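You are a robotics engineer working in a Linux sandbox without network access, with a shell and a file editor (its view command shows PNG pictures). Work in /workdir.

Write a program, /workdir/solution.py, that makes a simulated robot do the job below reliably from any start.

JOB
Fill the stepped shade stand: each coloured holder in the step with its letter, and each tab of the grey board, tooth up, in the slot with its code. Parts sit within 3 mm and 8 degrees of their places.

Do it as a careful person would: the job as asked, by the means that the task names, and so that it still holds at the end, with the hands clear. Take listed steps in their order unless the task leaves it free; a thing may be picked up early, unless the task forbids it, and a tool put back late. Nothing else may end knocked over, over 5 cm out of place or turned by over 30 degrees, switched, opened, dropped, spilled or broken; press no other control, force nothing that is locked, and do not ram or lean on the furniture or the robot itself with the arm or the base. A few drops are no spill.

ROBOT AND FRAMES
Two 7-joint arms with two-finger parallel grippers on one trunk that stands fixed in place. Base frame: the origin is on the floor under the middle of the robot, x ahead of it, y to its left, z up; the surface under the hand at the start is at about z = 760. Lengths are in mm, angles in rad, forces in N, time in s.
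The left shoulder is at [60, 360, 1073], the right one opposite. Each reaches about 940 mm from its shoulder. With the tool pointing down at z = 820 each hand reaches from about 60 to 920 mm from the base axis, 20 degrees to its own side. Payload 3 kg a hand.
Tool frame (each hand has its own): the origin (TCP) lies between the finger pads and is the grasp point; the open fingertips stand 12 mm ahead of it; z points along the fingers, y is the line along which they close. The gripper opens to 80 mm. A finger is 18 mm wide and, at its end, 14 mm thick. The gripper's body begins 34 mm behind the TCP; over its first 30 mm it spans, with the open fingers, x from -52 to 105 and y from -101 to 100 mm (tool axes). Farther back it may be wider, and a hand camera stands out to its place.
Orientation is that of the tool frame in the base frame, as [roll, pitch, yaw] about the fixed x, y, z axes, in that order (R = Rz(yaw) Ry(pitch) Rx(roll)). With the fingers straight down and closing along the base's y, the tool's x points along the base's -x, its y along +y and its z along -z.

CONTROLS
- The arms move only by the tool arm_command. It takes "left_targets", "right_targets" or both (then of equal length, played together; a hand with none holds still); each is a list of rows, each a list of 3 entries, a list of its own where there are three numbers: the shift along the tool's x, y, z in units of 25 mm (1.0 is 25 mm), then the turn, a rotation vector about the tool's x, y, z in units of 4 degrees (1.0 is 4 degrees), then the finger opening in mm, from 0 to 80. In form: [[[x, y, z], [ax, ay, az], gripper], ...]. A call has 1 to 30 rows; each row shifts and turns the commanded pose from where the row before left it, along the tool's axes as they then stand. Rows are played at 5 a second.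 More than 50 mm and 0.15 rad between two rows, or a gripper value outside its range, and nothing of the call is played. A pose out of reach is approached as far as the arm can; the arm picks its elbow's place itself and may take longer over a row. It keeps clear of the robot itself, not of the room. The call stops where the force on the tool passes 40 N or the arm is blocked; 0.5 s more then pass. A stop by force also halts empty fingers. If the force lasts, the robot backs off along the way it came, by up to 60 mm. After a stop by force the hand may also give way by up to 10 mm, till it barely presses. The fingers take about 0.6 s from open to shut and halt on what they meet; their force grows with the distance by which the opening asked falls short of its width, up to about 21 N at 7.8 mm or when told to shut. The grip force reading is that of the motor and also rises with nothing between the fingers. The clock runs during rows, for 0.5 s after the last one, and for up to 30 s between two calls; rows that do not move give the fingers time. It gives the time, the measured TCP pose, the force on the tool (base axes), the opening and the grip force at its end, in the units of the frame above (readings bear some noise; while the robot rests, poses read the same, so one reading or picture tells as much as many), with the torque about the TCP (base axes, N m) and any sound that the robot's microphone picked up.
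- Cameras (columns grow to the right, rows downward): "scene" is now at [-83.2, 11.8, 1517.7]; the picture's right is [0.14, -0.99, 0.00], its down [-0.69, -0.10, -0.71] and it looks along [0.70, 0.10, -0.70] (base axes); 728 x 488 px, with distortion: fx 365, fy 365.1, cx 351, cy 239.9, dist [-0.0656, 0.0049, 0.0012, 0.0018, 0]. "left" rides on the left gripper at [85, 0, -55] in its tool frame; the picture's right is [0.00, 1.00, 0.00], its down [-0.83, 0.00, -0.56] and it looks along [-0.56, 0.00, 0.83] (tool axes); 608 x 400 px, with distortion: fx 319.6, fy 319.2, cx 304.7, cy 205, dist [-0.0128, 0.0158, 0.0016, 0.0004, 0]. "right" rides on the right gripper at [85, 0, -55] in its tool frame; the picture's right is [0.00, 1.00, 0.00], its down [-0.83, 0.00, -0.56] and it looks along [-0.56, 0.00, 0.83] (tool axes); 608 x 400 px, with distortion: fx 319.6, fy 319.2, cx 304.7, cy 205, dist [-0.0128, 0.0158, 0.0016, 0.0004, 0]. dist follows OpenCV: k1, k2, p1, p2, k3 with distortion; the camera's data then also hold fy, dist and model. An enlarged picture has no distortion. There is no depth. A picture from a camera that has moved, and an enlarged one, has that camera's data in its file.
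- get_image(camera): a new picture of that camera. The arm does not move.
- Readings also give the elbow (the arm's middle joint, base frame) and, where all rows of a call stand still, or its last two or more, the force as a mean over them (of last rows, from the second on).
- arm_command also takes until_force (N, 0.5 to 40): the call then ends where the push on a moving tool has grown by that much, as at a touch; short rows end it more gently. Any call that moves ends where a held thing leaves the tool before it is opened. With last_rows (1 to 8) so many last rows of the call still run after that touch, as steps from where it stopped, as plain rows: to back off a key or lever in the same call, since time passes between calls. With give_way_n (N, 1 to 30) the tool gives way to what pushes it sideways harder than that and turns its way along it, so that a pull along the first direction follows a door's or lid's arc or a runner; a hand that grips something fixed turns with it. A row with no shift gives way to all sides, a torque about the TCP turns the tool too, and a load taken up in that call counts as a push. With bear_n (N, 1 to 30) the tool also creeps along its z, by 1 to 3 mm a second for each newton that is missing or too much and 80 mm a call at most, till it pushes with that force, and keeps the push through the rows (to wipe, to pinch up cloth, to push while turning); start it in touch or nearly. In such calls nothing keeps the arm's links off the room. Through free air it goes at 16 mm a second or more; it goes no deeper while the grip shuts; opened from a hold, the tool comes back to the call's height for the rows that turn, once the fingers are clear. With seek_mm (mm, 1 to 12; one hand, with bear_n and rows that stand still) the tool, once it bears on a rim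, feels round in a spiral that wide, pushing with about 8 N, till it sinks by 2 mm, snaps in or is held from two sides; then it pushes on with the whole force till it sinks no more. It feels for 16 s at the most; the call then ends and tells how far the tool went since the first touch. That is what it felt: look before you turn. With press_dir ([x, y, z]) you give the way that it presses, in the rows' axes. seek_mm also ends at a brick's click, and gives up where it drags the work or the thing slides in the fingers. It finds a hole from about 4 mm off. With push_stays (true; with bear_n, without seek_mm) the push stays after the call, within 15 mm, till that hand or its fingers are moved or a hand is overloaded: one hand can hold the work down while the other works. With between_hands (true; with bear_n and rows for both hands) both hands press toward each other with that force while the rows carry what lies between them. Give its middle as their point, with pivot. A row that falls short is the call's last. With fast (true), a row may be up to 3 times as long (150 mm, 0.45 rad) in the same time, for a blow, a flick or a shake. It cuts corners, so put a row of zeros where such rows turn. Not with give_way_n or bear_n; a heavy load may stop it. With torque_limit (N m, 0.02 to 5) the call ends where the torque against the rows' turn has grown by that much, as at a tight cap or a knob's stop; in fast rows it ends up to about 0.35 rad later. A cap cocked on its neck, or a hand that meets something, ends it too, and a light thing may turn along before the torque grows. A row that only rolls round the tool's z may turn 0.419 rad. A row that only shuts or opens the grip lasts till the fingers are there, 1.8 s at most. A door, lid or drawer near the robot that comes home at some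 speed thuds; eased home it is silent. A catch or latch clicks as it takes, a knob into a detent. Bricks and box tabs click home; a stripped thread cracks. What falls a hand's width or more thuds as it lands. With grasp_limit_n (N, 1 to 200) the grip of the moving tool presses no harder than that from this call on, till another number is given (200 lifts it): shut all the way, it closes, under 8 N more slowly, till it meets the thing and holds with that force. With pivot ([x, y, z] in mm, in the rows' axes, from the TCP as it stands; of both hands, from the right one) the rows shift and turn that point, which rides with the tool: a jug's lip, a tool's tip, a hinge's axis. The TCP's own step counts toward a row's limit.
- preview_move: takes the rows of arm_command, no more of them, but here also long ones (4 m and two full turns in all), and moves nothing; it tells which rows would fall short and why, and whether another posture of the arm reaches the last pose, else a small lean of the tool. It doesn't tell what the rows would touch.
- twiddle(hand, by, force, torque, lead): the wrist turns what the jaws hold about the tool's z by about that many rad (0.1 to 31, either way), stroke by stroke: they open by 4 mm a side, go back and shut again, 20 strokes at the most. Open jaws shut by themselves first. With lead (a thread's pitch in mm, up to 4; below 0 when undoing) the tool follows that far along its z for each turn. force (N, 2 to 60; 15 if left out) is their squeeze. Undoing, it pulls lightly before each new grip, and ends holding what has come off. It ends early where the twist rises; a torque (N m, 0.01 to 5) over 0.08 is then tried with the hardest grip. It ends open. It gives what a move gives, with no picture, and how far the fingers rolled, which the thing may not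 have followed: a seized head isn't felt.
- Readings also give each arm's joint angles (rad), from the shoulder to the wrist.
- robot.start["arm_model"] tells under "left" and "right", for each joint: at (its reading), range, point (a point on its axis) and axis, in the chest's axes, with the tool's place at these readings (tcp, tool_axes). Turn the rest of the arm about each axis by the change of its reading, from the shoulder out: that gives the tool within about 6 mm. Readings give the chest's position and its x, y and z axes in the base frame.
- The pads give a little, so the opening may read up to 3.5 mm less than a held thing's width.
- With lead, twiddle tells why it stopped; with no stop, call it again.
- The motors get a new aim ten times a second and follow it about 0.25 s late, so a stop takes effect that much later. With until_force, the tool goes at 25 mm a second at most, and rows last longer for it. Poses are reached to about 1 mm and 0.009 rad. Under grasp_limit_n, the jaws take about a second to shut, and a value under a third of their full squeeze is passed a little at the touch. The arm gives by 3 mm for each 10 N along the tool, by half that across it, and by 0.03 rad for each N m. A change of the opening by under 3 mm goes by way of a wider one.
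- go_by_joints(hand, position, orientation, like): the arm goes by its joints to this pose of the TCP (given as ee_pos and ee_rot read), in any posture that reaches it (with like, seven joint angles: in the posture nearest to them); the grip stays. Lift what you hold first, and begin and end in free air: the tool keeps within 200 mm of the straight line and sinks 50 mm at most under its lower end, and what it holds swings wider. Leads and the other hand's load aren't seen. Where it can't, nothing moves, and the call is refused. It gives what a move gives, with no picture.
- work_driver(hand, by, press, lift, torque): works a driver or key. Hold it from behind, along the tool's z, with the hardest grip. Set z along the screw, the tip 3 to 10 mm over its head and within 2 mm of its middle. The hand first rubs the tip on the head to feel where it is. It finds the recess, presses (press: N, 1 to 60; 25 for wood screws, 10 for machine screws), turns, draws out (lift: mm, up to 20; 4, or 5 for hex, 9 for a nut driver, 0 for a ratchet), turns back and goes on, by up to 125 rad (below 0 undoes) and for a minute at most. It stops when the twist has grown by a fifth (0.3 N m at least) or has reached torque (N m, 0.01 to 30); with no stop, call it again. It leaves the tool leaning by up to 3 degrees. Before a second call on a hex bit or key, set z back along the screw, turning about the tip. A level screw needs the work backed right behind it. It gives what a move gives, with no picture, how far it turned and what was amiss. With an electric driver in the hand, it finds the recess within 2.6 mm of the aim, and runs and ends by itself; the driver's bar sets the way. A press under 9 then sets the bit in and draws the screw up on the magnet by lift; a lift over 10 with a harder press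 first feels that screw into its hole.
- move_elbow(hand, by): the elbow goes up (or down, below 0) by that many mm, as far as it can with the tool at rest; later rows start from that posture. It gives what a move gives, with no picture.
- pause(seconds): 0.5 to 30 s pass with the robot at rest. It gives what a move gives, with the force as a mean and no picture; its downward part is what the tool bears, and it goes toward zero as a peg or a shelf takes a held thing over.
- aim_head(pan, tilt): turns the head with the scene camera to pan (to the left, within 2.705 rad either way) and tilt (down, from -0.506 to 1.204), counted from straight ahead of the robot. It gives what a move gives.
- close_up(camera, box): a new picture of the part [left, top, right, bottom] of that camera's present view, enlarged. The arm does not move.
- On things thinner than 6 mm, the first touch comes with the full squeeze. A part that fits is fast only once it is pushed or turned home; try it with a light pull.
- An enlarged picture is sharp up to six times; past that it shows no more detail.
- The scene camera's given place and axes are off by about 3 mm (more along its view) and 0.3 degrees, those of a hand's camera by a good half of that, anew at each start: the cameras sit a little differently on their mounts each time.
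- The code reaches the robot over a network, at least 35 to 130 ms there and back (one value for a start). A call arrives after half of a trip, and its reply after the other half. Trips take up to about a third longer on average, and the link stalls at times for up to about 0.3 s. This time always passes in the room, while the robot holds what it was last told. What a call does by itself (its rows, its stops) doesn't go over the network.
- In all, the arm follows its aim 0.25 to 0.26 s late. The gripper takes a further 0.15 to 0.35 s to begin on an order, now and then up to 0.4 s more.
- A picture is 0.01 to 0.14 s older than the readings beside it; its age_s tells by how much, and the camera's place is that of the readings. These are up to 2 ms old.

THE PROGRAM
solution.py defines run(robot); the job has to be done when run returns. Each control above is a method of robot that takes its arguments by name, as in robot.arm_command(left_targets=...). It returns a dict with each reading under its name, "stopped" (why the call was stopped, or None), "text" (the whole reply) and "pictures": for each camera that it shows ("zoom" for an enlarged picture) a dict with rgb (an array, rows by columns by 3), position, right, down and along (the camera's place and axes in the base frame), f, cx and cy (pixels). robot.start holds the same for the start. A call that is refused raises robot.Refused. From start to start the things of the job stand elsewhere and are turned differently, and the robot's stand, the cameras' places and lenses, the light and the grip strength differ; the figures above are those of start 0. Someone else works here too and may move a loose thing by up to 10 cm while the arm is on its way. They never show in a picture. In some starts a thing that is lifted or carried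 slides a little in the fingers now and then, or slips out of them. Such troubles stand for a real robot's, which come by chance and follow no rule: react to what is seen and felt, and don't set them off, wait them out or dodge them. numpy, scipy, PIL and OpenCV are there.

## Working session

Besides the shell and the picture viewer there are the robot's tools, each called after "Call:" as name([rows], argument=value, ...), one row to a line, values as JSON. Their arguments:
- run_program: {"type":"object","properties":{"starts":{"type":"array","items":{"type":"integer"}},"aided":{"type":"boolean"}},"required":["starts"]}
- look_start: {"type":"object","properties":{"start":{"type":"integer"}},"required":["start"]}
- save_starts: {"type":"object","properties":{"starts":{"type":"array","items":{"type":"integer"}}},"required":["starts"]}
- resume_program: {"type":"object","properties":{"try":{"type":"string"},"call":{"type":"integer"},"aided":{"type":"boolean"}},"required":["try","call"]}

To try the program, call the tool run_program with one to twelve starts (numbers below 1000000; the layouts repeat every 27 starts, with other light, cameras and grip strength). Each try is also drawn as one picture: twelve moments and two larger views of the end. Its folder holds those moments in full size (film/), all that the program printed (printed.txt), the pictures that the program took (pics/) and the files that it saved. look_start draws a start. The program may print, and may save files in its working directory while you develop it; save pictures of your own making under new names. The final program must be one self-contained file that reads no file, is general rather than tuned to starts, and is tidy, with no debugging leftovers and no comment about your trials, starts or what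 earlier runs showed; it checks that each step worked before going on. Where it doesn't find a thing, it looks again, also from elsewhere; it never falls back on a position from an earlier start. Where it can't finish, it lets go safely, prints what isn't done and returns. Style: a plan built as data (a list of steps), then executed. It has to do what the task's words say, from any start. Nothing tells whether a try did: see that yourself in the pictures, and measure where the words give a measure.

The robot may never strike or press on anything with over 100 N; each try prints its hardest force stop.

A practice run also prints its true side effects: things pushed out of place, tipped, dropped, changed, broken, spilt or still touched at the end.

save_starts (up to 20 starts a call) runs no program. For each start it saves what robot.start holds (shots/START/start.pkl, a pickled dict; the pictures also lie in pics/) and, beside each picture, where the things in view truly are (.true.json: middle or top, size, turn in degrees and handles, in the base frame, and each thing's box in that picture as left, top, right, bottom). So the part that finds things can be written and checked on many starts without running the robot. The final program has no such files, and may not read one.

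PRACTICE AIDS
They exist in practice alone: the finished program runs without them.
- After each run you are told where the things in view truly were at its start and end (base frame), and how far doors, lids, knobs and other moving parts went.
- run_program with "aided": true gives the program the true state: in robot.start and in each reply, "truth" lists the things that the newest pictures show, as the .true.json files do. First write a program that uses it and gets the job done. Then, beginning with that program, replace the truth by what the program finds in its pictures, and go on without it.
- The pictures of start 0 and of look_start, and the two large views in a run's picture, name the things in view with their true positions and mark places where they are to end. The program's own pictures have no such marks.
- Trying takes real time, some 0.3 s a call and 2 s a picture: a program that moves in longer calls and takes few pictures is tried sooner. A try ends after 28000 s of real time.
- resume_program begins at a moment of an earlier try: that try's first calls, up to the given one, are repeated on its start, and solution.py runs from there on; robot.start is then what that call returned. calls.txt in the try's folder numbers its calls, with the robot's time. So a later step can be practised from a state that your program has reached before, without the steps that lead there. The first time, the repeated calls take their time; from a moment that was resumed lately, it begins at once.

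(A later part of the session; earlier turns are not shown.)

```bash
cd /workdir; tail -3 runs/021_start217/notes.txt | cut -c1-150; sed -n '/^\[175 /,/^\[186 /p' runs/021_start252/notes.txt | grep -v -E "makeshift holder C (left|right) -?90 (4[0-9]|[5-9][0-9]|[0-9]{3})" | cut -c1-150; python3 lg.py runs/021_start252 3 0.6 163 166 175 177 185 190:196
```

```text
[430 t1067.9] STEP put a tab into holder C
[430 t1067.9] STEP clear the hands
[430 t1067.9] detour [216.67, 0.0]
[175 t446.7] rests [0.9, 0.46, 0.45, 0.14, 0.11] 5
[175 t446.7] search holder C 0.92 [761.29, -180.02, 776.31] [-48.45, 84.78, 52.05]
[175 t446.7] makeshift holder C left -90 26.49 [0.3, 16.87, 4.75, 12.68, -25.12, 13.61]
[175 t446.7] makeshift holder C left 90 30.86 [0.52, -17.07, 4.67, 0.95, -24.2, 14.48]
[175 t446.7] makeshift holder C right -90 22.54 [0.76, 18.99, 4.95, 7.93, -10.63, 10.52]
[175 t446.7] makeshift holder C right 90 23.22 [0.78, -16.03, 4.91, 9.78, -14.38, 11.38]
[175 t446.7] leg holder C right [-15.41, 36.04, 12.0] [0.98, -0.18, -0.0] 24.0 [-40.0, 135.0, 12.0]
[177 t480.6] hover holder C 0.92 [-0.87, 0.51, 1.08] [-0.16, -0.74, -0.02]
[177 t480.6] both holder C [761.2, -179.95, 776.77] [-48.27, 84.13, 52.22]
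[181 t486.9] gripped holder C 23.5 0.05 -0.65 [0.3, 0.5, 0.8]
[183 t491.2] detour [90.11, 89.64]
[185 t496.6] held holder C 23.5 0.75 [-0.24, 1.43, 4.36] [-0.68, -0.35, 0.09]
[187 t499.3] settled 1.0 [-0.18, 0.45, -0.16]
[188 t501.3] entered False [-0.28, 0.88, 0.12] [0.3, 0.5, -0.5] 23.3
[190 t503.8] watch right [587.79, 94.9, 777.29] 0.41 [591.85, 114.69, 866.33] 28.48 19.35
[193 t509.6] inspect holder C 0.83 [-0.04, -0.98, 0.23] [0.34, 0.0, -0.52]
[193 t509.6] leg holder C left [-11.89, 37.0, 12.0] [0.87, -0.5, 0.0] 24.0 [-40.0, 135.0, 50.0]
[197 t541.9] hover holder C 0.95 [-0.31, 1.0, 0.28] [0.11, 1.24, 1.28]
[197 t541.9] both holder C [587.43, 94.47, 778.38] [-127.6, 0.55, 126.58]
[199 t546.1] gripped holder C 23.1 -0.27 0.31 [-0.5, 0.1, -0.6]
[199 t546.1] way up 0 0 0
[202 t552.0] held holder C 23.1 0.97 [0.11, -1.58, -0.34] [0.07, 1.13, 0.16]
[204 t554.4] settled 1.0 [0.05, -0.43, -0.36]
[205 t556.3] entered False [0.15, -0.33, 3.84] [0.4, -0.1, -0.2] 23.1
[207 t558.9] watch left [587.82, 94.96, 815.29] 0.46 [568.09, 84.73, 895.5] -11.38 11.6
[208 t560.8] detour [253.13, 0.0]
[210 t567.0] inspect holder C 0.88 [1.01, -1.93, 0.09] [-0.01, -0.9, -0.15]
[210 t567.0] leg holder C left [0.0, 20.0, 28.0] [0.0, -0.0, -1.0] 24.0 [70.0, 0.0, 32.0]
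[213 t575.0] hover holder C 0.87 [0.32, 0.02, 0.32] [0.53, -0.08, 0.27]
[213 t575.0] both holder C [588.8, 93.12, 815.54] [68.87, -69.78, -69.67]
[215 t578.8] gripped holder C 23.7 0.05 -0.31 [0.2, 0.5, 0.4]
[215 t578.8] way up 0 0 0
[218 t585.7] held holder C 23.7 0.85 [-0.11, 1.49, -1.86] [4.15, -0.12, -0.06]
[218 t585.7] carrier the stand 0.84 [-1.0, -0.98, -0.01] -0.53
[220 t588.6] settled 2.5 [0.41, 0.31, -0.13]
[221 t590.1] entered False [0.31, 0.01, 1.37] [-0.3, 0.6, -0.5] 23.7
[223 t592.6] watch left [709.14, -41.19, 809.36] 1.04 [713.2, -21.4, 898.4] 28.48 19.35
[226 t599.3] carrier the stand 0.91 [0.16, 0.12, 0.01] 0.0
[226 t599.3] inspect holder C 0.92 [-0.14, 0.18, 0.42] [-0.98, 0.0, -0.32]
[226 t599.3] STEP put a tab into holder A
[226 t599.3] leg tab A4 right [0.0, 0.0, 46.0] [0.0, 0.0, -1.0] 9.6 [6.1, -37.5, 10.0]
[226 t599.3] detour [300.0, 0.0]
[229 t610.9] detour [92.18, 0.0]
[231 t616.3] carrier the board 0.84 [0.3, -1.01, 0.0] -0.54
[233 t620.3] gripped tab A4 8.7 -0.87 0.11 [-0.3, 0.9, 0.1]
[233 t620.3] way up 0 0 0
[236 t624.2] held tab A4 8.7 0.95 [-0.15, -0.45, 0.01] [0.2, -0.3, 0.02]
[236 t624.2] carrier holder A 0.91 [0.3, -0.02, 0.04] 0.0
[238 t626.8] settled 2.5 [0.2, -0.44, 0.01]
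[239 t628.8] entered False [-0.5, -0.03, 1.21] [0.2, -0.7, 0.7] 8.7
[241 t631.3] watch right [639.43, -78.06, 814.02] 0.46 [619.74, -67.34, 894.17] 11.23 11.82
[243 t634.0] inspect tab A4 0.92 [0.71, -0.22, 1.05] [0.02, 2.34, -0.37]
[243 t634.0] STEP put a tab into holder A
[243 t634.0] leg tab A1 right [0.0, 0.0, 37.5] [0.0, 0.0, -1.0] 3.0 [6.1, 37.5, 10.0]
[245 t639.9] carrier the board 0.79 [-0.46, 0.46, 0.04] 0.2
[248 t644.8] gripped tab A1 2.7 0.16 -1.02 [0.1, -0.1, 0.3]
[248 t644.8] way up 0 0 0
[252 t649.3] held tab A1 2.7 0.86 [0.45, -0.32, -0.03] [-0.27, 0.26, -0.13]
[252 t649.3] carrier holder A 0.96 [0.08, 0.35, -0.0] 0.0
[256 t653.7] settled 2.5 [-0.07, -0.37, 0.05]
[257 t655.7] entered False [-0.67, -0.25, 1.75] [-0.1, -0.7, -0.5] 2.7
[259 t658.3] watch right [640.05, -2.71, 813.9] 0.46 [620.35, 7.81, 894.07] 11.29 11.73
[262 t664.0] inspect tab A1 0.92 [-1.12, -0.3, 0.08] [0.16, -1.77, 0.74]
[262 t664.0] STEP put a tab into holder A
[262 t664.0] leg tab A2 left [0.0, 0.0, 37.5] [0.0, -0.0, -1.0] 3.0 [6.1, 12.5, 10.0]
[264 t671.3] detour [307.14, 0.0]
[266 t677.3] carrier the board 0.7 [-0.36, -0.22, 0.04] 0.0
[269 t682.2] gripped tab A2 2.3 0.46 -0.05 [0.7, -0.3, -0.7]
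[269 t682.2] way up 0 0 0
[272 t686.6] held tab A2 2.3 0.97 [-0.05, -0.49, 0.04] [-1.0, -0.03, -0.31]
[272 t686.6] carrier holder A 0.86 [-0.69, 0.03, 0.02] 0.01
[276 t690.9] settled 2.5 [-1.47, -1.1, 0.61]
[277 t692.9] entered False [-0.37, -1.01, 3.71] [1.3, -2.0, -0.4] 2.3
[279 t695.4] watch left [639.18, -27.68, 813.96] 0.45 [619.44, -37.59, 894.2] -11.47 11.45
[281 t700.1] inspect tab A2 0.91 [0.23, -0.63, -0.07] [-0.05, 0.48, 0.38]
[281 t700.1] STEP put a tab into holder A
[281 t700.1] leg tab A3 left [0.0, 0.0, 37.5] [0.0, -0.0, -1.0] 3.0 [6.1, -12.5, 10.0]
[283 t705.1] carrier the board 0.85 [-0.29, 0.13, 0.03] 0.0
[285 t709.1] gripped tab A3 2.5 -0.17 -0.19 [-1.0, -0.7, -0.4]
[285 t709.1] way up 0 0 0
[288 t712.7] held tab A3 2.5 0.94 [-0.16, -0.11, 0.09] [0.16, -0.05, -0.4]
[288 t712.7] carrier holder A 0.99 [0.0, -0.03, 0.02] 0.01
[292 t717.1] settled 2.5 [0.34, 0.79, -1.02]
[293 t718.9] entered False [0.56, 0.29, 3.48] [-1.0, -1.6, -0.5] 2.5
[295 t721.5] watch left [639.01, -52.7, 814.02] 0.45 [619.27, -62.62, 894.25] -11.47 11.46
[297 t725.9] inspect tab A3 0.88 [0.89, -0.12, -0.36] [0.08, 0.45, 0.32]
[297 t725.9] STEP seat holder A
[297 t725.9] STEP seat holder B
[297 t725.9] STEP seat holder C
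[297 t725.9] STEP free the tabs that would be boxed in
[297 t725.9] STEP put a tab into holder B
[297 t725.9] leg tab B3 right [0.0, 0.0, 40.0] [0.0, 0.0, -1.0] 9.6 [6.1, -12.5, 10.0]
[297 t725.9] detour [216.67, 0.0]
[299 t737.7] detour [127.27, 0.0]
[301 t743.1] carrier the board 0.84 [0.32, -0.35, 0.01] -0.0
[302 t745.7] TROUBLE tab B3 something is in the way of the fingers
[303 t746.7] watch right [698.9, -217.2, 794.27] 0.46 [679.19, -206.69, 874.44] 11.29 11.73
[305 t749.3] inspect tab B3 0.9 [-0.09, -0.14, -0.12] [0.17, 0.36, 0.11]
[305 t749.3] leg tab B3 right [0.0, 0.0, 40.0] [0.0, 0.0, -1.0] 9.6 [6.1, -12.5, 10.0]
[307 t751.5] carrier the board 0.82 [-0.09, -0.18, -0.0] -0.0
[309 t755.4] gripped tab B3 8.9 1.01 0.47 [-0.1, 0.5, 0.2]
[309 t755.4] way up 0 0 0
[312 t759.0] held tab B3 8.9 0.95 [-0.13, -0.43, 0.06] [0.83, -0.33, -0.01]
[312 t759.0] carrier holder B 0.88 [0.52, -0.21, 0.04] 0.0
[316 t763.8] settled 2.5 [0.55, 0.28, -0.49]
[317 t765.2] entered True [0.75, 1.15, 13.61] [0.5, -0.5, 0.3] 8.9
[320 t767.4] held tab B3 8.9 0.96 [-0.11, -0.05, 0.08] [-0.11, -0.11, 0.02]
[320 t767.4] carrier holder B 0.87 [0.19, 0.31, 0.03] 0.01
[323 t771.0] settled 2.5 [-0.1, 0.38, 0.96]
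[324 t773.0] entered False [-1.0, -0.52, 1.66] [0.7, 0.2, -0.6] 8.9
[326 t775.5] watch right [677.73, -52.86, 825.05] 0.46 [658.02, -42.34, 905.22] 11.29 11.73
[328 t778.0] inspect tab B3 0.91 [0.57, -0.4, 0.12] [0.05, 2.82, 0.18]
[328 t778.0] STEP put a tab into holder B
[328 t778.0] leg tab B1 right [0.0, 0.0, 37.5] [0.0, 0.0, -1.0] 3.0 [6.1, 37.5, 10.0]
[330 t783.9] carrier the board 0.84 [0.25, 0.6, 0.01] -0.01
[333 t788.8] gripped tab B1 2.4 0.83 0.02 [-0.3, -0.2, 0.6]
[333 t788.8] way up 0 0 0
[335 t792.5] DROP tab B1 [680.67, -75.94, 863.62]
[337 t794.8] TROUBLE tab B1 dropped on purpose
[339 t797.5] watch right [680.82, -76.08, 892.22] 0.46 [661.11, -65.56, 972.39] 11.29 11.74
[341 t802.2] inspect tab B1 0.27 [1.48, -2.04, -0.39] [0.73, -1.53, -0.39]
[341 t802.2] watch right [680.87, -76.14, 780.0] 5.38 [689.29, -37.77, 875.42] -254.83 33.02
[343 t807.7] label tab B1 0.62 [680.87, -76.14, 780.0]
[343 t807.7] watch right [680.87, -76.14, 780.0] 5.07 [685.66, -21.49, 895.3] -138.89 18.35
[345 t815.2] label tab B1 0.69 [680.87, -76.14, 780.0]
[345 t815.2] watch right [680.87, -76.14, 780.0] 3.63 [711.13, -115.16, 897.62] -256.81 10.87
[348 t823.8] label tab B1 0.66 [680.87, -76.14, 780.0]
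[348 t823.8] watch right [680.87, -76.14, 780.0] 3.71 [603.42, -56.36, 902.47] -3.51 15.58
[350 t830.5] label tab B1 0.62 [680.87, -76.14, 780.0]
[350 t830.5] watch right [680.87, -76.14, 780.0] 6.38 [728.55, -117.85, 900.24] -234.99 11.99
[353 t838.7] label tab B1 0.64 [680.87, -76.14, 780.0]
[353 t838.7] watch right [649.73, -40.61, 779.57] 2.28 [627.81, 2.79, 874.94] -163.63 31.37
[355 t844.6] label tab B1 0.72 [649.73, -40.61, 779.57]
[355 t844.6] watch right [649.29, -148.61, 779.72] 4.21 [698.7, -130.89, 880.06] -71.75 30.33
[355 t844.6] detour [90.67, 0.0]
[358 t860.9] label tab B1 0.72 [649.29, -148.61, 779.72]
[362 t865.3] tab found 2 0.29 [653.84, -179.21, 815.29] [-0.19, -0.87, -0.45]
[362 t865.3] watch right [754.72, -41.04, 779.49] 2.2 [736.66, -6.2, 879.09] -148.2 23.94
[365 t878.9] label tab B1 0.56 [754.72, -41.04, 779.49]
[365 t878.9] watch right [754.28, -149.03, 779.64] 2.76 [765.93, -133.44, 882.61] -76.35 9.79
[369 t892.5] label tab B1 0.54 [754.28, -149.03, 779.64]
[369 t892.5] watch right [544.73, -40.18, 779.65] 2.2 [526.67, -5.35, 879.25] -148.2 23.94
[372 t904.9] label tab B1 0.58 [544.73, -40.18, 779.65]
[372 t904.9] watch right [650.17, 67.39, 779.42] 2.15 [638.27, 94.63, 882.26] -133.95 16.25
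[374 t909.6] label tab B1 0.65 [650.17, 67.39, 779.42]
[374 t909.6] watch right [649.73, -40.61, 779.57] 5.01 [666.44, -35.74, 873.54] -269.72 16.13
[377 t918.9] label tab B1 0.66 [649.73, -40.61, 779.57]
[377 t918.9] watch right [649.29, -148.61, 779.72] 0.7 [654.46, -165.36, 885.32] -252.51 3.09
[379 t923.7] label tab B1 0.58 [649.29, -148.61, 779.72]
[379 t923.7] watch right [754.72, -41.04, 779.49] 3.46 [758.47, -72.3, 888.15] -221.82 10.97
[381 t927.7] label tab B1 0.64 [754.72, -41.04, 779.49]
[381 t927.7] watch right [754.28, -149.03, 779.64] 2.62 [747.47, -144.4, 872.6] -260.11 13.17
[383 t933.0] label tab B1 0.63 [754.28, -149.03, 779.64]
[383 t933.0] watch right [544.73, -40.18, 779.65] 0.7 [549.9, -56.94, 885.25] -252.51 3.09
[386 t938.6] label tab B1 0.44 [544.73, -40.18, 779.65]
[386 t938.6] watch right [650.17, 67.39, 779.42] 1.7 [655.34, 50.64, 885.02] -252.51 3.09
[388 t943.0] label tab B1 0.78 [650.17, 67.39, 779.42]
[392 t947.9] tab found 2 0.24 [698.94, 72.97, 812.56] [0.01, -0.99, -0.11]
[392 t947.9] watch right [544.29, -148.18, 779.8] 2.28 [522.37, -104.78, 875.17] -163.63 31.37
[394 t956.0] label tab B1 0.55 [544.29, -148.18, 779.8]
[394 t956.0] watch right [755.16, 66.96, 779.34] 2.57 [743.27, 94.2, 882.17] -133.95 16.25
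[396 t961.4] label tab B1 0.56 [755.16, 66.96, 779.34]
[396 t961.4] watch right [648.85, -256.61, 779.87] 2.55 [626.93, -213.21, 875.24] -163.63 31.37
[398 t967.3] label tab B1 0.58 [648.85, -256.61, 779.87]
[398 t967.3] watch right [753.84, -257.03, 779.79] 6.72 [716.72, -217.74, 869.56] -161.8 37.09
[401 t972.0] label tab B1 0.02 [753.84, -257.03, 779.79]
[401 t972.0] watch right [545.17, 67.82, 779.5] 2.15 [533.27, 95.06, 882.34] -133.95 16.25
[402 t974.8] detour [92.36, 0.0]
[404 t980.0] label tab B1 0.61 [545.17, 67.82, 779.5]
[404 t980.0] watch right [543.85, -256.18, 779.95] 1.57 [569.55, -240.92, 882.74] -81.39 16.39
[407 t993.3] label tab B1 0.47 [543.85, -256.18, 779.95]
[407 t993.3] watch right [544.29, -148.18, 779.8] 0.56 [569.64, -163.32, 882.7] 81.18 16.26
[410 t1002.8] label tab B1 0.51 [544.29, -148.18, 779.8]
[410 t1002.8] watch right [755.16, 66.96, 779.34] 0.88 [750.95, 46.04, 884.23] -239.58 8.68
[412 t1008.6] label tab B1 0.62 [755.16, 66.96, 779.34]
[412 t1008.6] watch right [648.85, -256.61, 779.87] 3.83 [639.09, -243.68, 866.3] -231.93 18.1
[414 t1013.7] label tab B1 0.58 [648.85, -256.61, 779.87]
[414 t1013.7] watch right [753.84, -257.03, 779.79] 8.66 [710.83, -248.55, 855.72] -220.3 36.43
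[416 t1018.0] label tab B1 0.18 [753.84, -257.03, 779.79]
[416 t1018.0] watch right [545.17, 67.82, 779.5] 0.56 [570.52, 52.68, 882.39] 81.18 16.26
[418 t1024.4] label tab B1 0.63 [545.17, 67.82, 779.5]
[418 t1024.4] watch right [543.85, -256.18, 779.95] 0.56 [569.2, -271.32, 882.85] 81.18 16.26
[420 t1030.0] label tab B1 0.61 [543.85, -256.18, 779.95]
[420 t1030.0] watch right [650.61, 175.39, 779.27] 2.23 [638.71, 202.63, 882.11] -133.95 16.25
[422 t1037.5] label tab B1 0.65 [650.61, 175.39, 779.27]
[422 t1037.5] watch left [755.6, 174.96, 779.19] 3.6 [771.21, 189.89, 884.03] -94.77 8.66
[425 t1048.8] detour [360.0, 0.0]
[427 t1055.5] label tab B1 0.58 [755.6, 174.96, 779.19]
[427 t1055.5] watch left [545.61, 175.82, 779.35] 0.57 [571.31, 191.07, 882.14] -81.39 16.39
[429 t1059.6] label tab B1 0.64 [545.61, 175.82, 779.35]
[429 t1059.6] watch left [650.61, 175.39, 779.27] 1.56 [675.96, 160.25, 882.16] 81.18 16.26
[431 t1067.7] label tab B1 0.66 [650.61, 175.39, 779.27]
[431 t1067.7] watch left [755.6, 174.96, 779.19] 2.21 [737.15, 140.38, 878.8] -211.91 24.03
[434 t1081.0] label tab B1 0.64 [755.6, 174.96, 779.19]
[434 t1081.0] watch left [545.61, 175.82, 779.35] 1.56 [570.96, 160.67, 882.24] 81.18 16.26
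[438 t1094.8] label tab B1 0.72 [545.61, 175.82, 779.35]
[438 t1094.8] TROUBLE put a tab into holder B tab B1 is nowhere to be seen
[438 t1094.8] leg tab B2 left [0.0, 0.0, 37.5] [0.0, -0.0, -1.0] 3.0 [6.1, 12.5, 10.0]
[440 t1104.7] carrier the board 0.85 [-0.59, -0.33, 0.04] 0.0
[442 t1108.5] gripped tab B2 2.1 -0.7 -0.87 [0.0, -0.5, -0.1]
[442 t1108.5] way up 0 0 0
[445 t1112.2] held tab B2 2.1 0.99 [-0.06, -0.35, 0.42] [0.41, -0.12, -0.01]
[445 t1112.2] carrier holder B 0.97 [-0.44, 0.01, 0.02] 0.01
[449 t1116.7] settled 2.5 [-0.27, -0.73, -0.39]
[450 t1118.7] entered False [0.13, -0.25, 1.81] [0.2, 0.1, 0.1] 2.1
[452 t1121.1] watch left [677.46, -27.84, 825.03] 0.45 [657.72, -37.75, 905.27] -11.47 11.45
[454 t1125.8] inspect tab B2 0.88 [-0.04, -0.21, 0.09] [-0.01, 0.3, 0.03]
[454 t1125.8] STEP put a tab into holder B
[454 t1125.8] leg tab B4 left [0.0, 0.0, 37.5] [0.0, -0.0, -1.0] 3.0 [6.1, -37.5, 10.0]
[456 t1130.4] carrier the board 0.85 [0.35, 0.29, 0.01] 0.0
[458 t1134.6] gripped tab B4 2.3 0.1 -0.21 [0.1, 0.0, -0.4]
[458 t1134.6] way up 0 0 0
[461 t1138.7] held tab B4 2.3 0.99 [0.04, -0.42, 0.25] [-0.29, 0.44, -0.51]
[461 t1138.7] carrier holder B 0.96 [0.22, 0.05, -0.0] 0.01
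[465 t1142.9] settled 2.5 [0.84, 0.23, 0.43]
[466 t1144.9] entered False [0.86, -0.57, 3.63] [-0.5, 0.3, 0.5] 2.3
[468 t1147.5] watch left [677.35, -77.79, 825.11] 0.45 [657.6, -87.7, 905.34] -11.47 11.46
[470 t1152.2] inspect tab B4 0.87 [-0.09, -0.19, 0.85] [0.1, 2.31, -0.4]
[470 t1152.2] STEP put a tab into holder B
[470 t1152.2] watch left [639.47, -40.62, 780.0] 0.72 [651.97, -40.41, 885.28] -0.06 19.07
[472 t1155.2] label tab B1 0.6 [639.47, -40.62, 780.0]
[472 t1155.2] watch left [639.47, -40.62, 780.0] 0.57 [665.16, -25.37, 882.79] -81.39 16.39
[474 t1160.8] label tab B1 0.65 [639.47, -40.62, 780.0]
[474 t1160.8] watch left [639.47, -40.62, 780.0] 2.15 [627.19, -67.63, 882.85] -226.18 16.37
< truncated lines 228-242 >
... t1215.9] watch left [754.48, -41.06, 779.54] 0.88 [750.62, -19.93, 884.41] -120.58 8.53
[497 t1220.4] label tab B1 0.65 [754.48, -41.06, 779.54]
[497 t1220.4] watch left [544.05, -148.22, 779.84] 0.57 [569.75, -132.97, 882.63] -81.39 16.39
[499 t1225.3] label tab B1 0.48 [544.05, -148.22, 779.84]
[499 t1225.3] watch left [649.48, -40.64, 779.62] 2.15 [637.2, -67.65, 882.47] -226.18 16.37
[501 t1232.4] label tab B1 0.73 [649.48, -40.64, 779.62]
[505 t1237.2] tab found 2 0.27 [670.04, -4.99, 815.61] [0.03, -1.0, -0.06]
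[505 t1237.2] watch left [544.48, -40.22, 779.7] 2.15 [532.2, -67.24, 882.55] -226.18 16.37
[508 t1243.2] label tab B1 0.52 [544.48, -40.22, 779.7]
[508 t1243.2] watch left [649.05, -148.64, 779.76] 2.15 [636.77, -175.65, 882.61] -226.18 16.37
[511 t1247.9] label tab B1 0.62 [649.05, -148.64, 779.76]
[511 t1247.9] watch left [649.91, 67.36, 779.48] 1.59 [684.68, 49.55, 879.14] 66.93 23.93
[515 t1261.6] label tab B1 0.8 [649.91, 67.36, 779.48]
[519 t1266.6] tab found 2 0.26 [699.35, 107.5, 803.62] [-0.76, 0.36, -0.54]
[519 t1266.6] watch left [754.48, -41.06, 779.54] 2.15 [742.2, -68.07, 882.39] -226.18 16.37
[523 t1282.0] label tab B1 0.63 [754.48, -41.06, 779.54]
[523 t1282.0] watch left [544.05, -148.22, 779.84] 1.88 [539.84, -169.15, 884.74] -239.58 8.68
[525 t1286.7] label tab B1 0.6 [544.05, -148.22, 779.84]
[525 t1286.7] watch left [544.91, 67.78, 779.56] 0.57 [570.6, 83.03, 882.35] -81.39 16.39
[528 t1295.7] label tab B1 0.48 [544.91, 67.78, 779.56]
[528 t1295.7] watch left [754.05, -149.06, 779.68] 1.15 [742.14, -121.83, 882.52] -133.95 16.25
[530 t1301.5] label tab B1 0.72 [754.05, -149.06, 779.68]
[530 t1301.5] watch left [754.91, 66.94, 779.39] 0.7 [760.43, 83.87, 884.95] -107.67 2.95
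[532 t1306.3] label tab B1 0.64 [754.91, 66.94, 779.39]
[532 t1306.3] watch left [648.62, -256.64, 779.9] 1.15 [636.72, -229.41, 882.74] -133.95 16.25
[534 t1311.9] label tab B1 0.6 [648.62, -256.64, 779.9]
[534 t1311.9] watch left [650.33, 175.36, 779.33] 0.57 [676.03, 190.61, 882.13] -81.39 16.39
[536 t1317.9] label tab B1 0.44 [650.33, 175.36, 779.33]
[536 t1317.9] watch left [543.62, -256.22, 779.98] 0.7 [549.15, -239.29, 885.54] -107.67 2.95
[538 t1323.5] label tab B1 0.61 [543.62, -256.22, 779.98]
[538 t1323.5] watch left [544.91, 67.78, 779.56] 1.59 [579.68, 49.96, 879.22] 66.93 23.93
[540 t1332.1] label tab B1 0.64 [544.91, 67.78, 779.56]
[540 t1332.1] watch left [754.05, -149.06, 779.68] 4.26 [728.8, -152.64, 869.45] -231.49 21.82
[544 t1346.9] label tab B1 0.67 [754.05, -149.06, 779.68]
[544 t1346.9] watch left [754.91, 66.94, 779.39] 2.47 [742.63, 39.93, 882.25] -226.18 16.37
[547 t1353.1] label tab B1 0.62 [754.91, 66.94, 779.39]
[547 t1353.1] watch left [648.62, -256.64, 779.9] 4.84 [631.63, -251.04, 865.99] -217.49 18.96
[550 t1359.4] label tab B1 0.66 [648.62, -256.64, 779.9]
[550 t1359.4] watch left [650.33, 175.36, 779.33] 1.56 [675.7, 160.21, 882.22] 81.19 16.26
[553 t1373.0] label tab B1 0.56 [650.33, 175.36, 779.33]
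[553 t1373.0] watch left [543.62, -256.22, 779.98] 1.88 [539.41, -277.15, 884.88] -239.58 8.68
[557 t1388.0] label tab B1 0.6 [543.62, -256.22, 779.98]
[557 t1388.0] watch left [545.34, 175.77, 779.41] 0.57 [571.03, 191.02, 882.21] -81.39 16.39
[560 t1397.3] label tab B1 0.48 [545.34, 175.77, 779.41]
[560 t1397.3] watch left [753.62, -257.05, 779.82] 5.5 [725.74, -210.55, 886.59] -130.53 26.5
[562 t1403.1] label tab B1 0.35 [753.62, -257.05, 779.82]
[562 t1403.1] watch left [755.33, 174.94, 779.25] 0.6 [770.94, 189.87, 884.1] -94.76 8.66
[564 t1408.7] label tab B1 0.51 [755.33, 174.94, 779.25]
[564 t1408.7] watch left [545.34, 175.77, 779.41] 1.56 [570.7, 160.63, 882.3] 81.19 16.26
[566 t1416.8] label tab B1 0.63 [545.34, 175.77, 779.41]
[566 t1416.8] watch left [753.62, -257.05, 779.82] 9.3 [710.61, -248.58, 855.75] -220.3 36.42
[570 t1432.0] label tab B1 0.05 [753.62, -257.05, 779.82]
[570 t1432.0] watch left [755.33, 174.94, 779.25] 2.21 [736.88, 140.35, 878.86] -211.91 24.03
[572 t1438.1] label tab B1 0.63 [755.33, 174.94, 779.25]
[572 t1438.1] TROUBLE put a tab into holder B tab B1 is nowhere to be seen
[572 t1438.1] watch left [639.47, -40.62, 780.0] 0.72 [651.97, -40.41, 885.28] -0.06 19.07
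[575 t1448.3] label tab B1 0.71 [639.47, -40.62, 780.0]
[575 t1448.3] watch left [639.47, -40.62, 780.0] 0.57 [665.16, -25.37, 882.79] -81.39 16.39
[577 t1455.0] label tab B1 0.66 [639.47, -40.62, 780.0]
[577 t1455.0] watch left [639.47, -40.62, 780.0] 2.15 [627.19, -67.63, 882.85] -226.18 16.37
[579 t1463.4] label tab B1 0.68 [639.47, -40.62, 780.0]
[579 t1463.4] watch left [639.47, -40.62, 780.0] 0.4 [607.51, -59.99, 880.57] -24.95 17.21
[583 t1475.2] label tab B1 0.58 [639.47, -40.62, 780.0]
[583 t1475.2] watch left [639.47, -40.62, 780.0] 1.5 [660.4, -40.8, 883.69] -179.95 0.84
[586 t1484.8] label tab B1 0.66 [639.47, -40.62, 780.0]
[586 t1484.8] watch left [649.48, -40.64, 779.62] 0.6 [665.08, -25.71, 884.47] -94.76 8.66
[589 t1492.6] label tab B1 0.66 [649.48, -40.64, 779.62]
[589 t1492.6] watch left [544.48, -40.22, 779.7] 0.6 [560.08, -25.3, 884.55] -94.76 8.66
[591 t1497.6] label tab B1 0.5 [544.48, -40.22, 779.7]
[591 t1497.6] watch left [649.05, -148.64, 779.76] 0.7 [654.57, -131.71, 885.32] -107.67 2.95
[593 t1501.9] label tab B1 0.7 [649.05, -148.64, 779.76]
[593 t1501.9] watch left [649.91, 67.36, 779.48] 0.57 [675.6, 82.61, 882.27] -81.39 16.39
[595 t1507.5] label tab B1 0.75 [649.91, 67.36, 779.48]
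[599 t1511.9] tab found 2 0.31 [701.09, 105.63, 813.74] [-0.45, -0.71, -0.54]
[599 t1511.9] watch left [754.48, -41.06, 779.54] 0.88 [750.62, -19.93, 884.41] -120.58 8.53
[601 t1518.7] label tab B1 0.64 [754.48, -41.06, 779.54]
[601 t1518.7] watch left [544.05, -148.22, 779.84] 0.57 [569.75, -132.97, 882.63] -81.39 16.39
[603 t1524.6] label tab B1 0.49 [544.05, -148.22, 779.84]
[603 t1524.6] watch left [649.48, -40.64, 779.62] 2.15 [637.2, -67.65, 882.47] -226.18 16.37
[605 t1532.3] label tab B1 0.77 [649.48, -40.64, 779.62]
[609 t1537.5] tab found 2 0.29 [670.12, -6.48, 821.0] [0.26, -0.92, -0.28]
[609 t1537.5] watch left [544.48, -40.22, 779.7] 2.15 [532.2, -67.24, 882.55] -226.18 16.37
[612 t1545.0] label tab B1 0.53 [544.48, -40.22, 779.7]
[612 t1545.0] watch left [649.05, -148.64, 779.76] 2.15 [636.77, -175.65, 882.61] -226.18 16.37
[615 t1550.6] label tab B1 0.56 [649.05, -148.64, 779.76]
[615 t1550.6] watch left [649.91, 67.36, 779.48] 1.59 [684.68, 49.55, 879.14] 66.93 23.93
[619 t1565.0] label tab B1 0.82 [649.91, 67.36, 779.48]
[623 t1569.8] tab found 2 0.19 [698.41, 109.53, 807.01] [0.13, -0.98, -0.13]
[623 t1569.8] watch left [754.48, -41.06, 779.54] 2.15 [742.2, -68.07, 882.39] -226.18 16.37
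[627 t1585.9] label tab B1 0.62 [754.48, -41.06, 779.54]
[627 t1585.9] watch left [544.05, -148.22, 779.84] 1.88 [539.84, -169.15, 884.74] -239.58 8.68
[629 t1591.1] label tab B1 0.58 [544.05, -148.22, 779.84]
[629 t1591.1] watch left [544.91, 67.78, 779.56] 0.57 [570.6, 83.03, 882.35] -81.39 16.39
[632 t1601.0] label tab B1 0.62 [544.91, 67.78, 779.56]
[632 t1601.0] watch left [754.05, -149.06, 779.68] 1.15 [742.14, -121.83, 882.52] -133.95 16.25
[635 t1608.0] label tab B1 0.71 [754.05, -149.06, 779.68]
[635 t1608.0] watch left [754.91, 66.94, 779.39] 0.7 [760.43, 83.87, 884.95] -107.67 2.95
[637 t1613.2] label tab B1 0.64 [754.91, 66.94, 779.39]
[637 t1613.2] watch left [648.62, -256.64, 779.9] 1.15 [636.72, -229.41, 882.74] -133.95 16.25
[639 t1618.2] label tab B1 0.57 [648.62, -256.64, 779.9]
[639 t1618.2] watch left [650.33, 175.36, 779.33] 0.57 [676.03, 190.61, 882.13] -81.39 16.39
[641 t1623.6] label tab B1 0.58 [650.33, 175.36, 779.33]
[641 t1623.6] watch left [543.62, -256.22, 779.98] 0.7 [549.15, -239.29, 885.54] -107.67 2.95
[643 t1628.9] label tab B1 0.62 [543.62, -256.22, 779.98]
[643 t1628.9] watch left [544.91, 67.78, 779.56] 1.59 [579.68, 49.96, 879.22] 66.93 23.93
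[645 t1637.2] label tab B1 0.64 [544.91, 67.78, 779.56]
[645 t1637.2] watch left [754.05, -149.06, 779.68] 4.26 [728.8, -152.64, 869.45] -231.49 21.82
[649 t1650.8] label tab B1 0.65 [754.05, -149.06, 779.68]
[649 t1650.8] watch left [754.91, 66.94, 779.39] 2.47 [742.63, 39.93, 882.25] -226.18 16.37
[652 t1655.9] label tab B1 0.62 [754.91, 66.94, 779.39]
[652 t1655.9] watch left [648.62, -256.64, 779.9] 4.84 [631.63, -251.04, 865.99] -217.49 18.96
[654 t1660.6] label tab B1 0.66 [648.62, -256.64, 779.9]
[654 t1660.6] watch left [650.33, 175.36, 779.33] 1.56 [675.7, 160.21, 882.22] 81.19 16.26
[657 t1673.3] label tab B1 0.56 [650.33, 175.36, 779.33]
[657 t1673.3] watch left [543.62, -256.22, 779.98] 1.88 [539.41, -277.15, 884.88] -239.58 8.68
[661 t1687.3] label tab B1 0.53 [543.62, -256.22, 779.98]
[661 t1687.3] watch left [545.34, 175.77, 779.41] 0.57 [571.03, 191.02, 882.21] -81.39 16.39
[664 t1695.9] label tab B1 0.5 [545.34, 175.77, 779.41]
[664 t1695.9] watch left [753.62, -257.05, 779.82] 5.5 [725.74, -210.55, 886.59] -130.53 26.5
[666 t1701.3] label tab B1 0.48 [753.62, -257.05, 779.82]
[666 t1701.3] watch left [755.33, 174.94, 779.25] 0.6 [770.94, 189.87, 884.1] -94.76 8.66
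[668 t1706.3] label tab B1 0.52 [755.33, 174.94, 779.25]
[668 t1706.3] watch left [545.34, 175.77, 779.41] 1.56 [570.7, 160.63, 882.3] 81.19 16.26
[670 t1713.8] label tab B1 0.62 [545.34, 175.77, 779.41]
[670 t1713.8] watch left [753.62, -257.05, 779.82] 9.3 [710.61, -248.58, 855.75] -220.3 36.42
[674 t1728.2] label tab B1 0.03 [753.62, -257.05, 779.82]
[674 t1728.2] watch left [755.33, 174.94, 779.25] 2.21 [736.88, 140.35, 878.86] -211.91 24.03
[676 t1733.6] label tab B1 0.63 [755.33, 174.94, 779.25]
[676 t1733.6] TROUBLE put a tab into holder B tab B1 is nowhere to be seen
[676 t1733.6] TROUBLE put a tab into holder B tab B1 is nowhere to be seen
[676 t1733.6] STEP put a tab into holder C
[676 t1733.6] leg tab C1 right [0.0, 0.0, 40.0] [-0.26, 0.0, -0.97] 9.6 [6.1, 37.5, 10.0]
[676 t1733.6] detour [269.23, 0.0]
[678 t1747.6] detour [95.2, 18.32]
[680 t1753.4] carrier the board 0.76 [0.21, -0.39, 0.01] 0.0
[682 t1757.4] gripped tab C1 8.8 -0.25 -0.66 [0.2, -0.3, 0.0]
[682 t1757.4] way up 0 0 0
[685 t1760.9] held tab C1 8.8 0.86 [0.12, -0.45, 0.33] [0.42, -1.06, 0.09]
[685 t1760.9] carrier holder C 0.96 [0.19, -0.22, -0.0] 0.52
[688 t1764.5] settled 2.5 [-0.34, -0.46, -0.08]
[689 t1766.5] entered False [0.46, -0.36, 3.62] [-0.3, -0.4, 2.2] 8.8
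[691 t1769.4] watch right [715.7, -3.19, 835.96] 0.46 [695.99, 7.32, 916.12] 11.29 11.73
[693 t1772.5] inspect tab C1 0.89 [-0.3, -0.47, 0.3] [0.06, 0.38, -0.14]
[693 t1772.5] STEP put a tab into holder C
[693 t1772.5] leg tab C2 right [0.0, 0.0, 37.5] [0.0, 0.0, -1.0] 3.0 [6.1, 12.5, 10.0]
[695 t1777.7] carrier the board 0.76 [-0.11, 0.33, 0.01] 0.0
[698 t1782.8] gripped tab C2 2.4 0.03 -0.27 [-0.3, 0.1, 0.1]
[698 t1782.8] way up 0 0 0
[702 t1787.5] held tab C2 2.4 0.78 [0.38, 0.01, 0.07] [0.03, 0.22, -0.12]
[702 t1787.5] carrier holder C 0.91 [-0.11, -0.06, 0.04] -0.0
[703 t1788.9] settled 2.5 [0.2, 0.1, -0.04]
[704 t1790.9] entered False [0.16, 0.4, 1.06] [0.4, 0.3, 0.1] 2.4
[706 t1793.5] watch right [715.65, -28.26, 836.04] 0.46 [695.94, -17.74, 916.2] 11.29 11.73
[709 t1799.2] inspect tab C2 0.9 [0.0, -0.12, 0.41] [0.26, 0.26, 0.07]
[709 t1799.2] STEP put a tab into holder C
[709 t1799.2] leg tab C3 left [0.0, 0.0, 37.5] [0.0, -0.0, -1.0] 3.0 [6.1, -12.5, 10.0]
[710 t1805.2] detour [240.0, 0.0]
[712 t1810.8] carrier the board 0.89 [0.02, 0.0, 0.03] 0.0
[715 t1815.7] gripped tab C3 2.3 0.57 0.03 [-1.1, 0.0, 0.7]
[715 t1815.7] way up 0 0 0
[718 t1819.9] held tab C3 2.3 0.96 [-0.32, -0.25, 0.13] [0.11, -0.59, -0.29]
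[718 t1819.9] carrier holder C 0.97 [-0.16, 0.28, -0.0] -0.01
[720 t1822.2] settled 2.5 [-0.12, 0.49, 0.19]
[721 t1824.1] entered False [-0.32, -0.16, 3.1] [0.2, -3.2, 0.1] 2.3
[723 t1826.5] watch left [715.55, -52.97, 836.07] 0.45 [695.81, -62.89, 916.31] -11.47 11.46
[725 t1830.7] inspect tab C3 0.89 [-0.06, -0.34, 0.04] [0.09, 0.34, -0.37]
[725 t1830.7] STEP put a tab into holder C
[725 t1830.7] leg tab C4 left [0.0, 0.0, 37.5] [0.0, -0.0, -1.0] 3.0 [6.1, -37.5, 10.0]
[727 t1835.3] carrier the board 0.85 [-0.09, -0.17, 0.03] 0.0
[729 t1839.2] gripped tab C4 2.6 0.34 0.69 [0.1, 0.1, -0.3]
[729 t1839.2] way up 0 0 0
[732 t1843.7] held tab C4 2.6 0.96 [-0.15, 0.03, -0.06] [-0.03, 0.21, -0.57]
[732 t1843.7] carrier holder C 0.98 [-0.08, 0.01, 0.03] -0.0
[736 t1848.1] settled 2.5 [0.8, -0.02, 0.39]
[737 t1850.1] entered False [0.12, 0.08, 3.39] [0.4, 0.3, 0.4] 2.6
[739 t1852.4] watch left [715.53, -77.96, 836.14] 0.45 [695.79, -87.89, 916.38] -11.47 11.46
[741 t1856.6] inspect tab C4 0.84 [-0.85, -0.19, 0.23] [0.08, 0.29, -0.34]
[741 t1856.6] STEP check the work
[741 t1856.6] watch left [671.3, -40.64, 824.62] 0.43 [629.75, -50.45, 936.36] -11.84 10.02
[743 t1859.7] carrier the stand 0.76 [-0.14, 0.09, -0.0] -0.0
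[743 t1859.7] check tab A1 0.91 [0.68, 0.89]
[743 t1859.7] check tab A2 0.85 [0.11, 0.73]
[743 t1859.7] check tab A3 0.89 [0.25, 0.65]
[743 t1859.7] check tab A4 0.84 [0.64, 2.27]
[743 t1859.7] check tab B2 0.87 [0.12, 0.76]
[743 t1859.7] check tab B3 0.88 [0.19, 0.71]
[743 t1859.7] check tab B4 0.87 [0.33, 2.27]
[743 t1859.7] check tab C1 0.81 [0.28, 0.51]
[743 t1859.7] check tab C2 0.92 [0.26, 0.51]
[743 t1859.7] check tab C3 0.84 [0.31, 0.57]
[743 t1859.7] check tab C4 0.87 [0.93, 0.44]
[743 t1859.7] STEP seat holder A
[743 t1859.7] STEP seat holder B
[743 t1859.7] STEP seat holder C
[743 t1859.7] STEP put a tab into holder A
[743 t1859.7] STEP put a tab into holder A
[743 t1859.7] STEP put a tab into holder A
[743 t1859.7] STEP put a tab into holder A
[743 t1859.7] STEP put a tab into holder B
[743 t1859.7] TROUBLE put a tab into holder B tab B1 is nowhere to be seen
[743 t1859.7] TROUBLE put a tab into holder B tab B1 is nowhere to be seen
[743 t1859.7] TROUBLE put a tab into holder B tab B1 is nowhere to be seen
[743 t1859.7] STEP put a tab into holder B
[743 t1859.7] TROUBLE put a tab into holder B tab B1 is nowhere to be seen
[743 t1859.7] TROUBLE put a tab into holder B tab B1 is nowhere to be seen
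[743 t1859.7] TROUBLE put a tab into holder B tab B1 is nowhere to be seen
[743 t1859.7] STEP put a tab into holder B
[743 t1859.7] TROUBLE put a tab into holder B tab B1 is nowhere to be seen
[743 t1859.7] TROUBLE put a tab into holder B tab B1 is nowhere to be seen
[743 t1859.7] TROUBLE put a tab into holder B tab B1 is nowhere to be seen
[743 t1859.7] STEP put a tab into holder B
[743 t1859.7] TROUBLE put a tab into holder B tab B1 is nowhere to be seen
[743 t1859.7] TROUBLE put a tab into holder B tab B1 is nowhere to be seen
[743 t1859.7] TROUBLE put a tab into holder B tab B1 is nowhere to be seen
[743 t1859.7] STEP put a tab into holder C
[743 t1859.7] STEP put a tab into holder C
[743 t1859.7] STEP put a tab into holder C
[743 t1859.7] STEP put a tab into holder C
[743 t1859.7] STEP clear the hands
[743 t1859.7] detour [233.33, 0.0]
[744 t1867.1] END cpu 707.35 wall 4225.11
```

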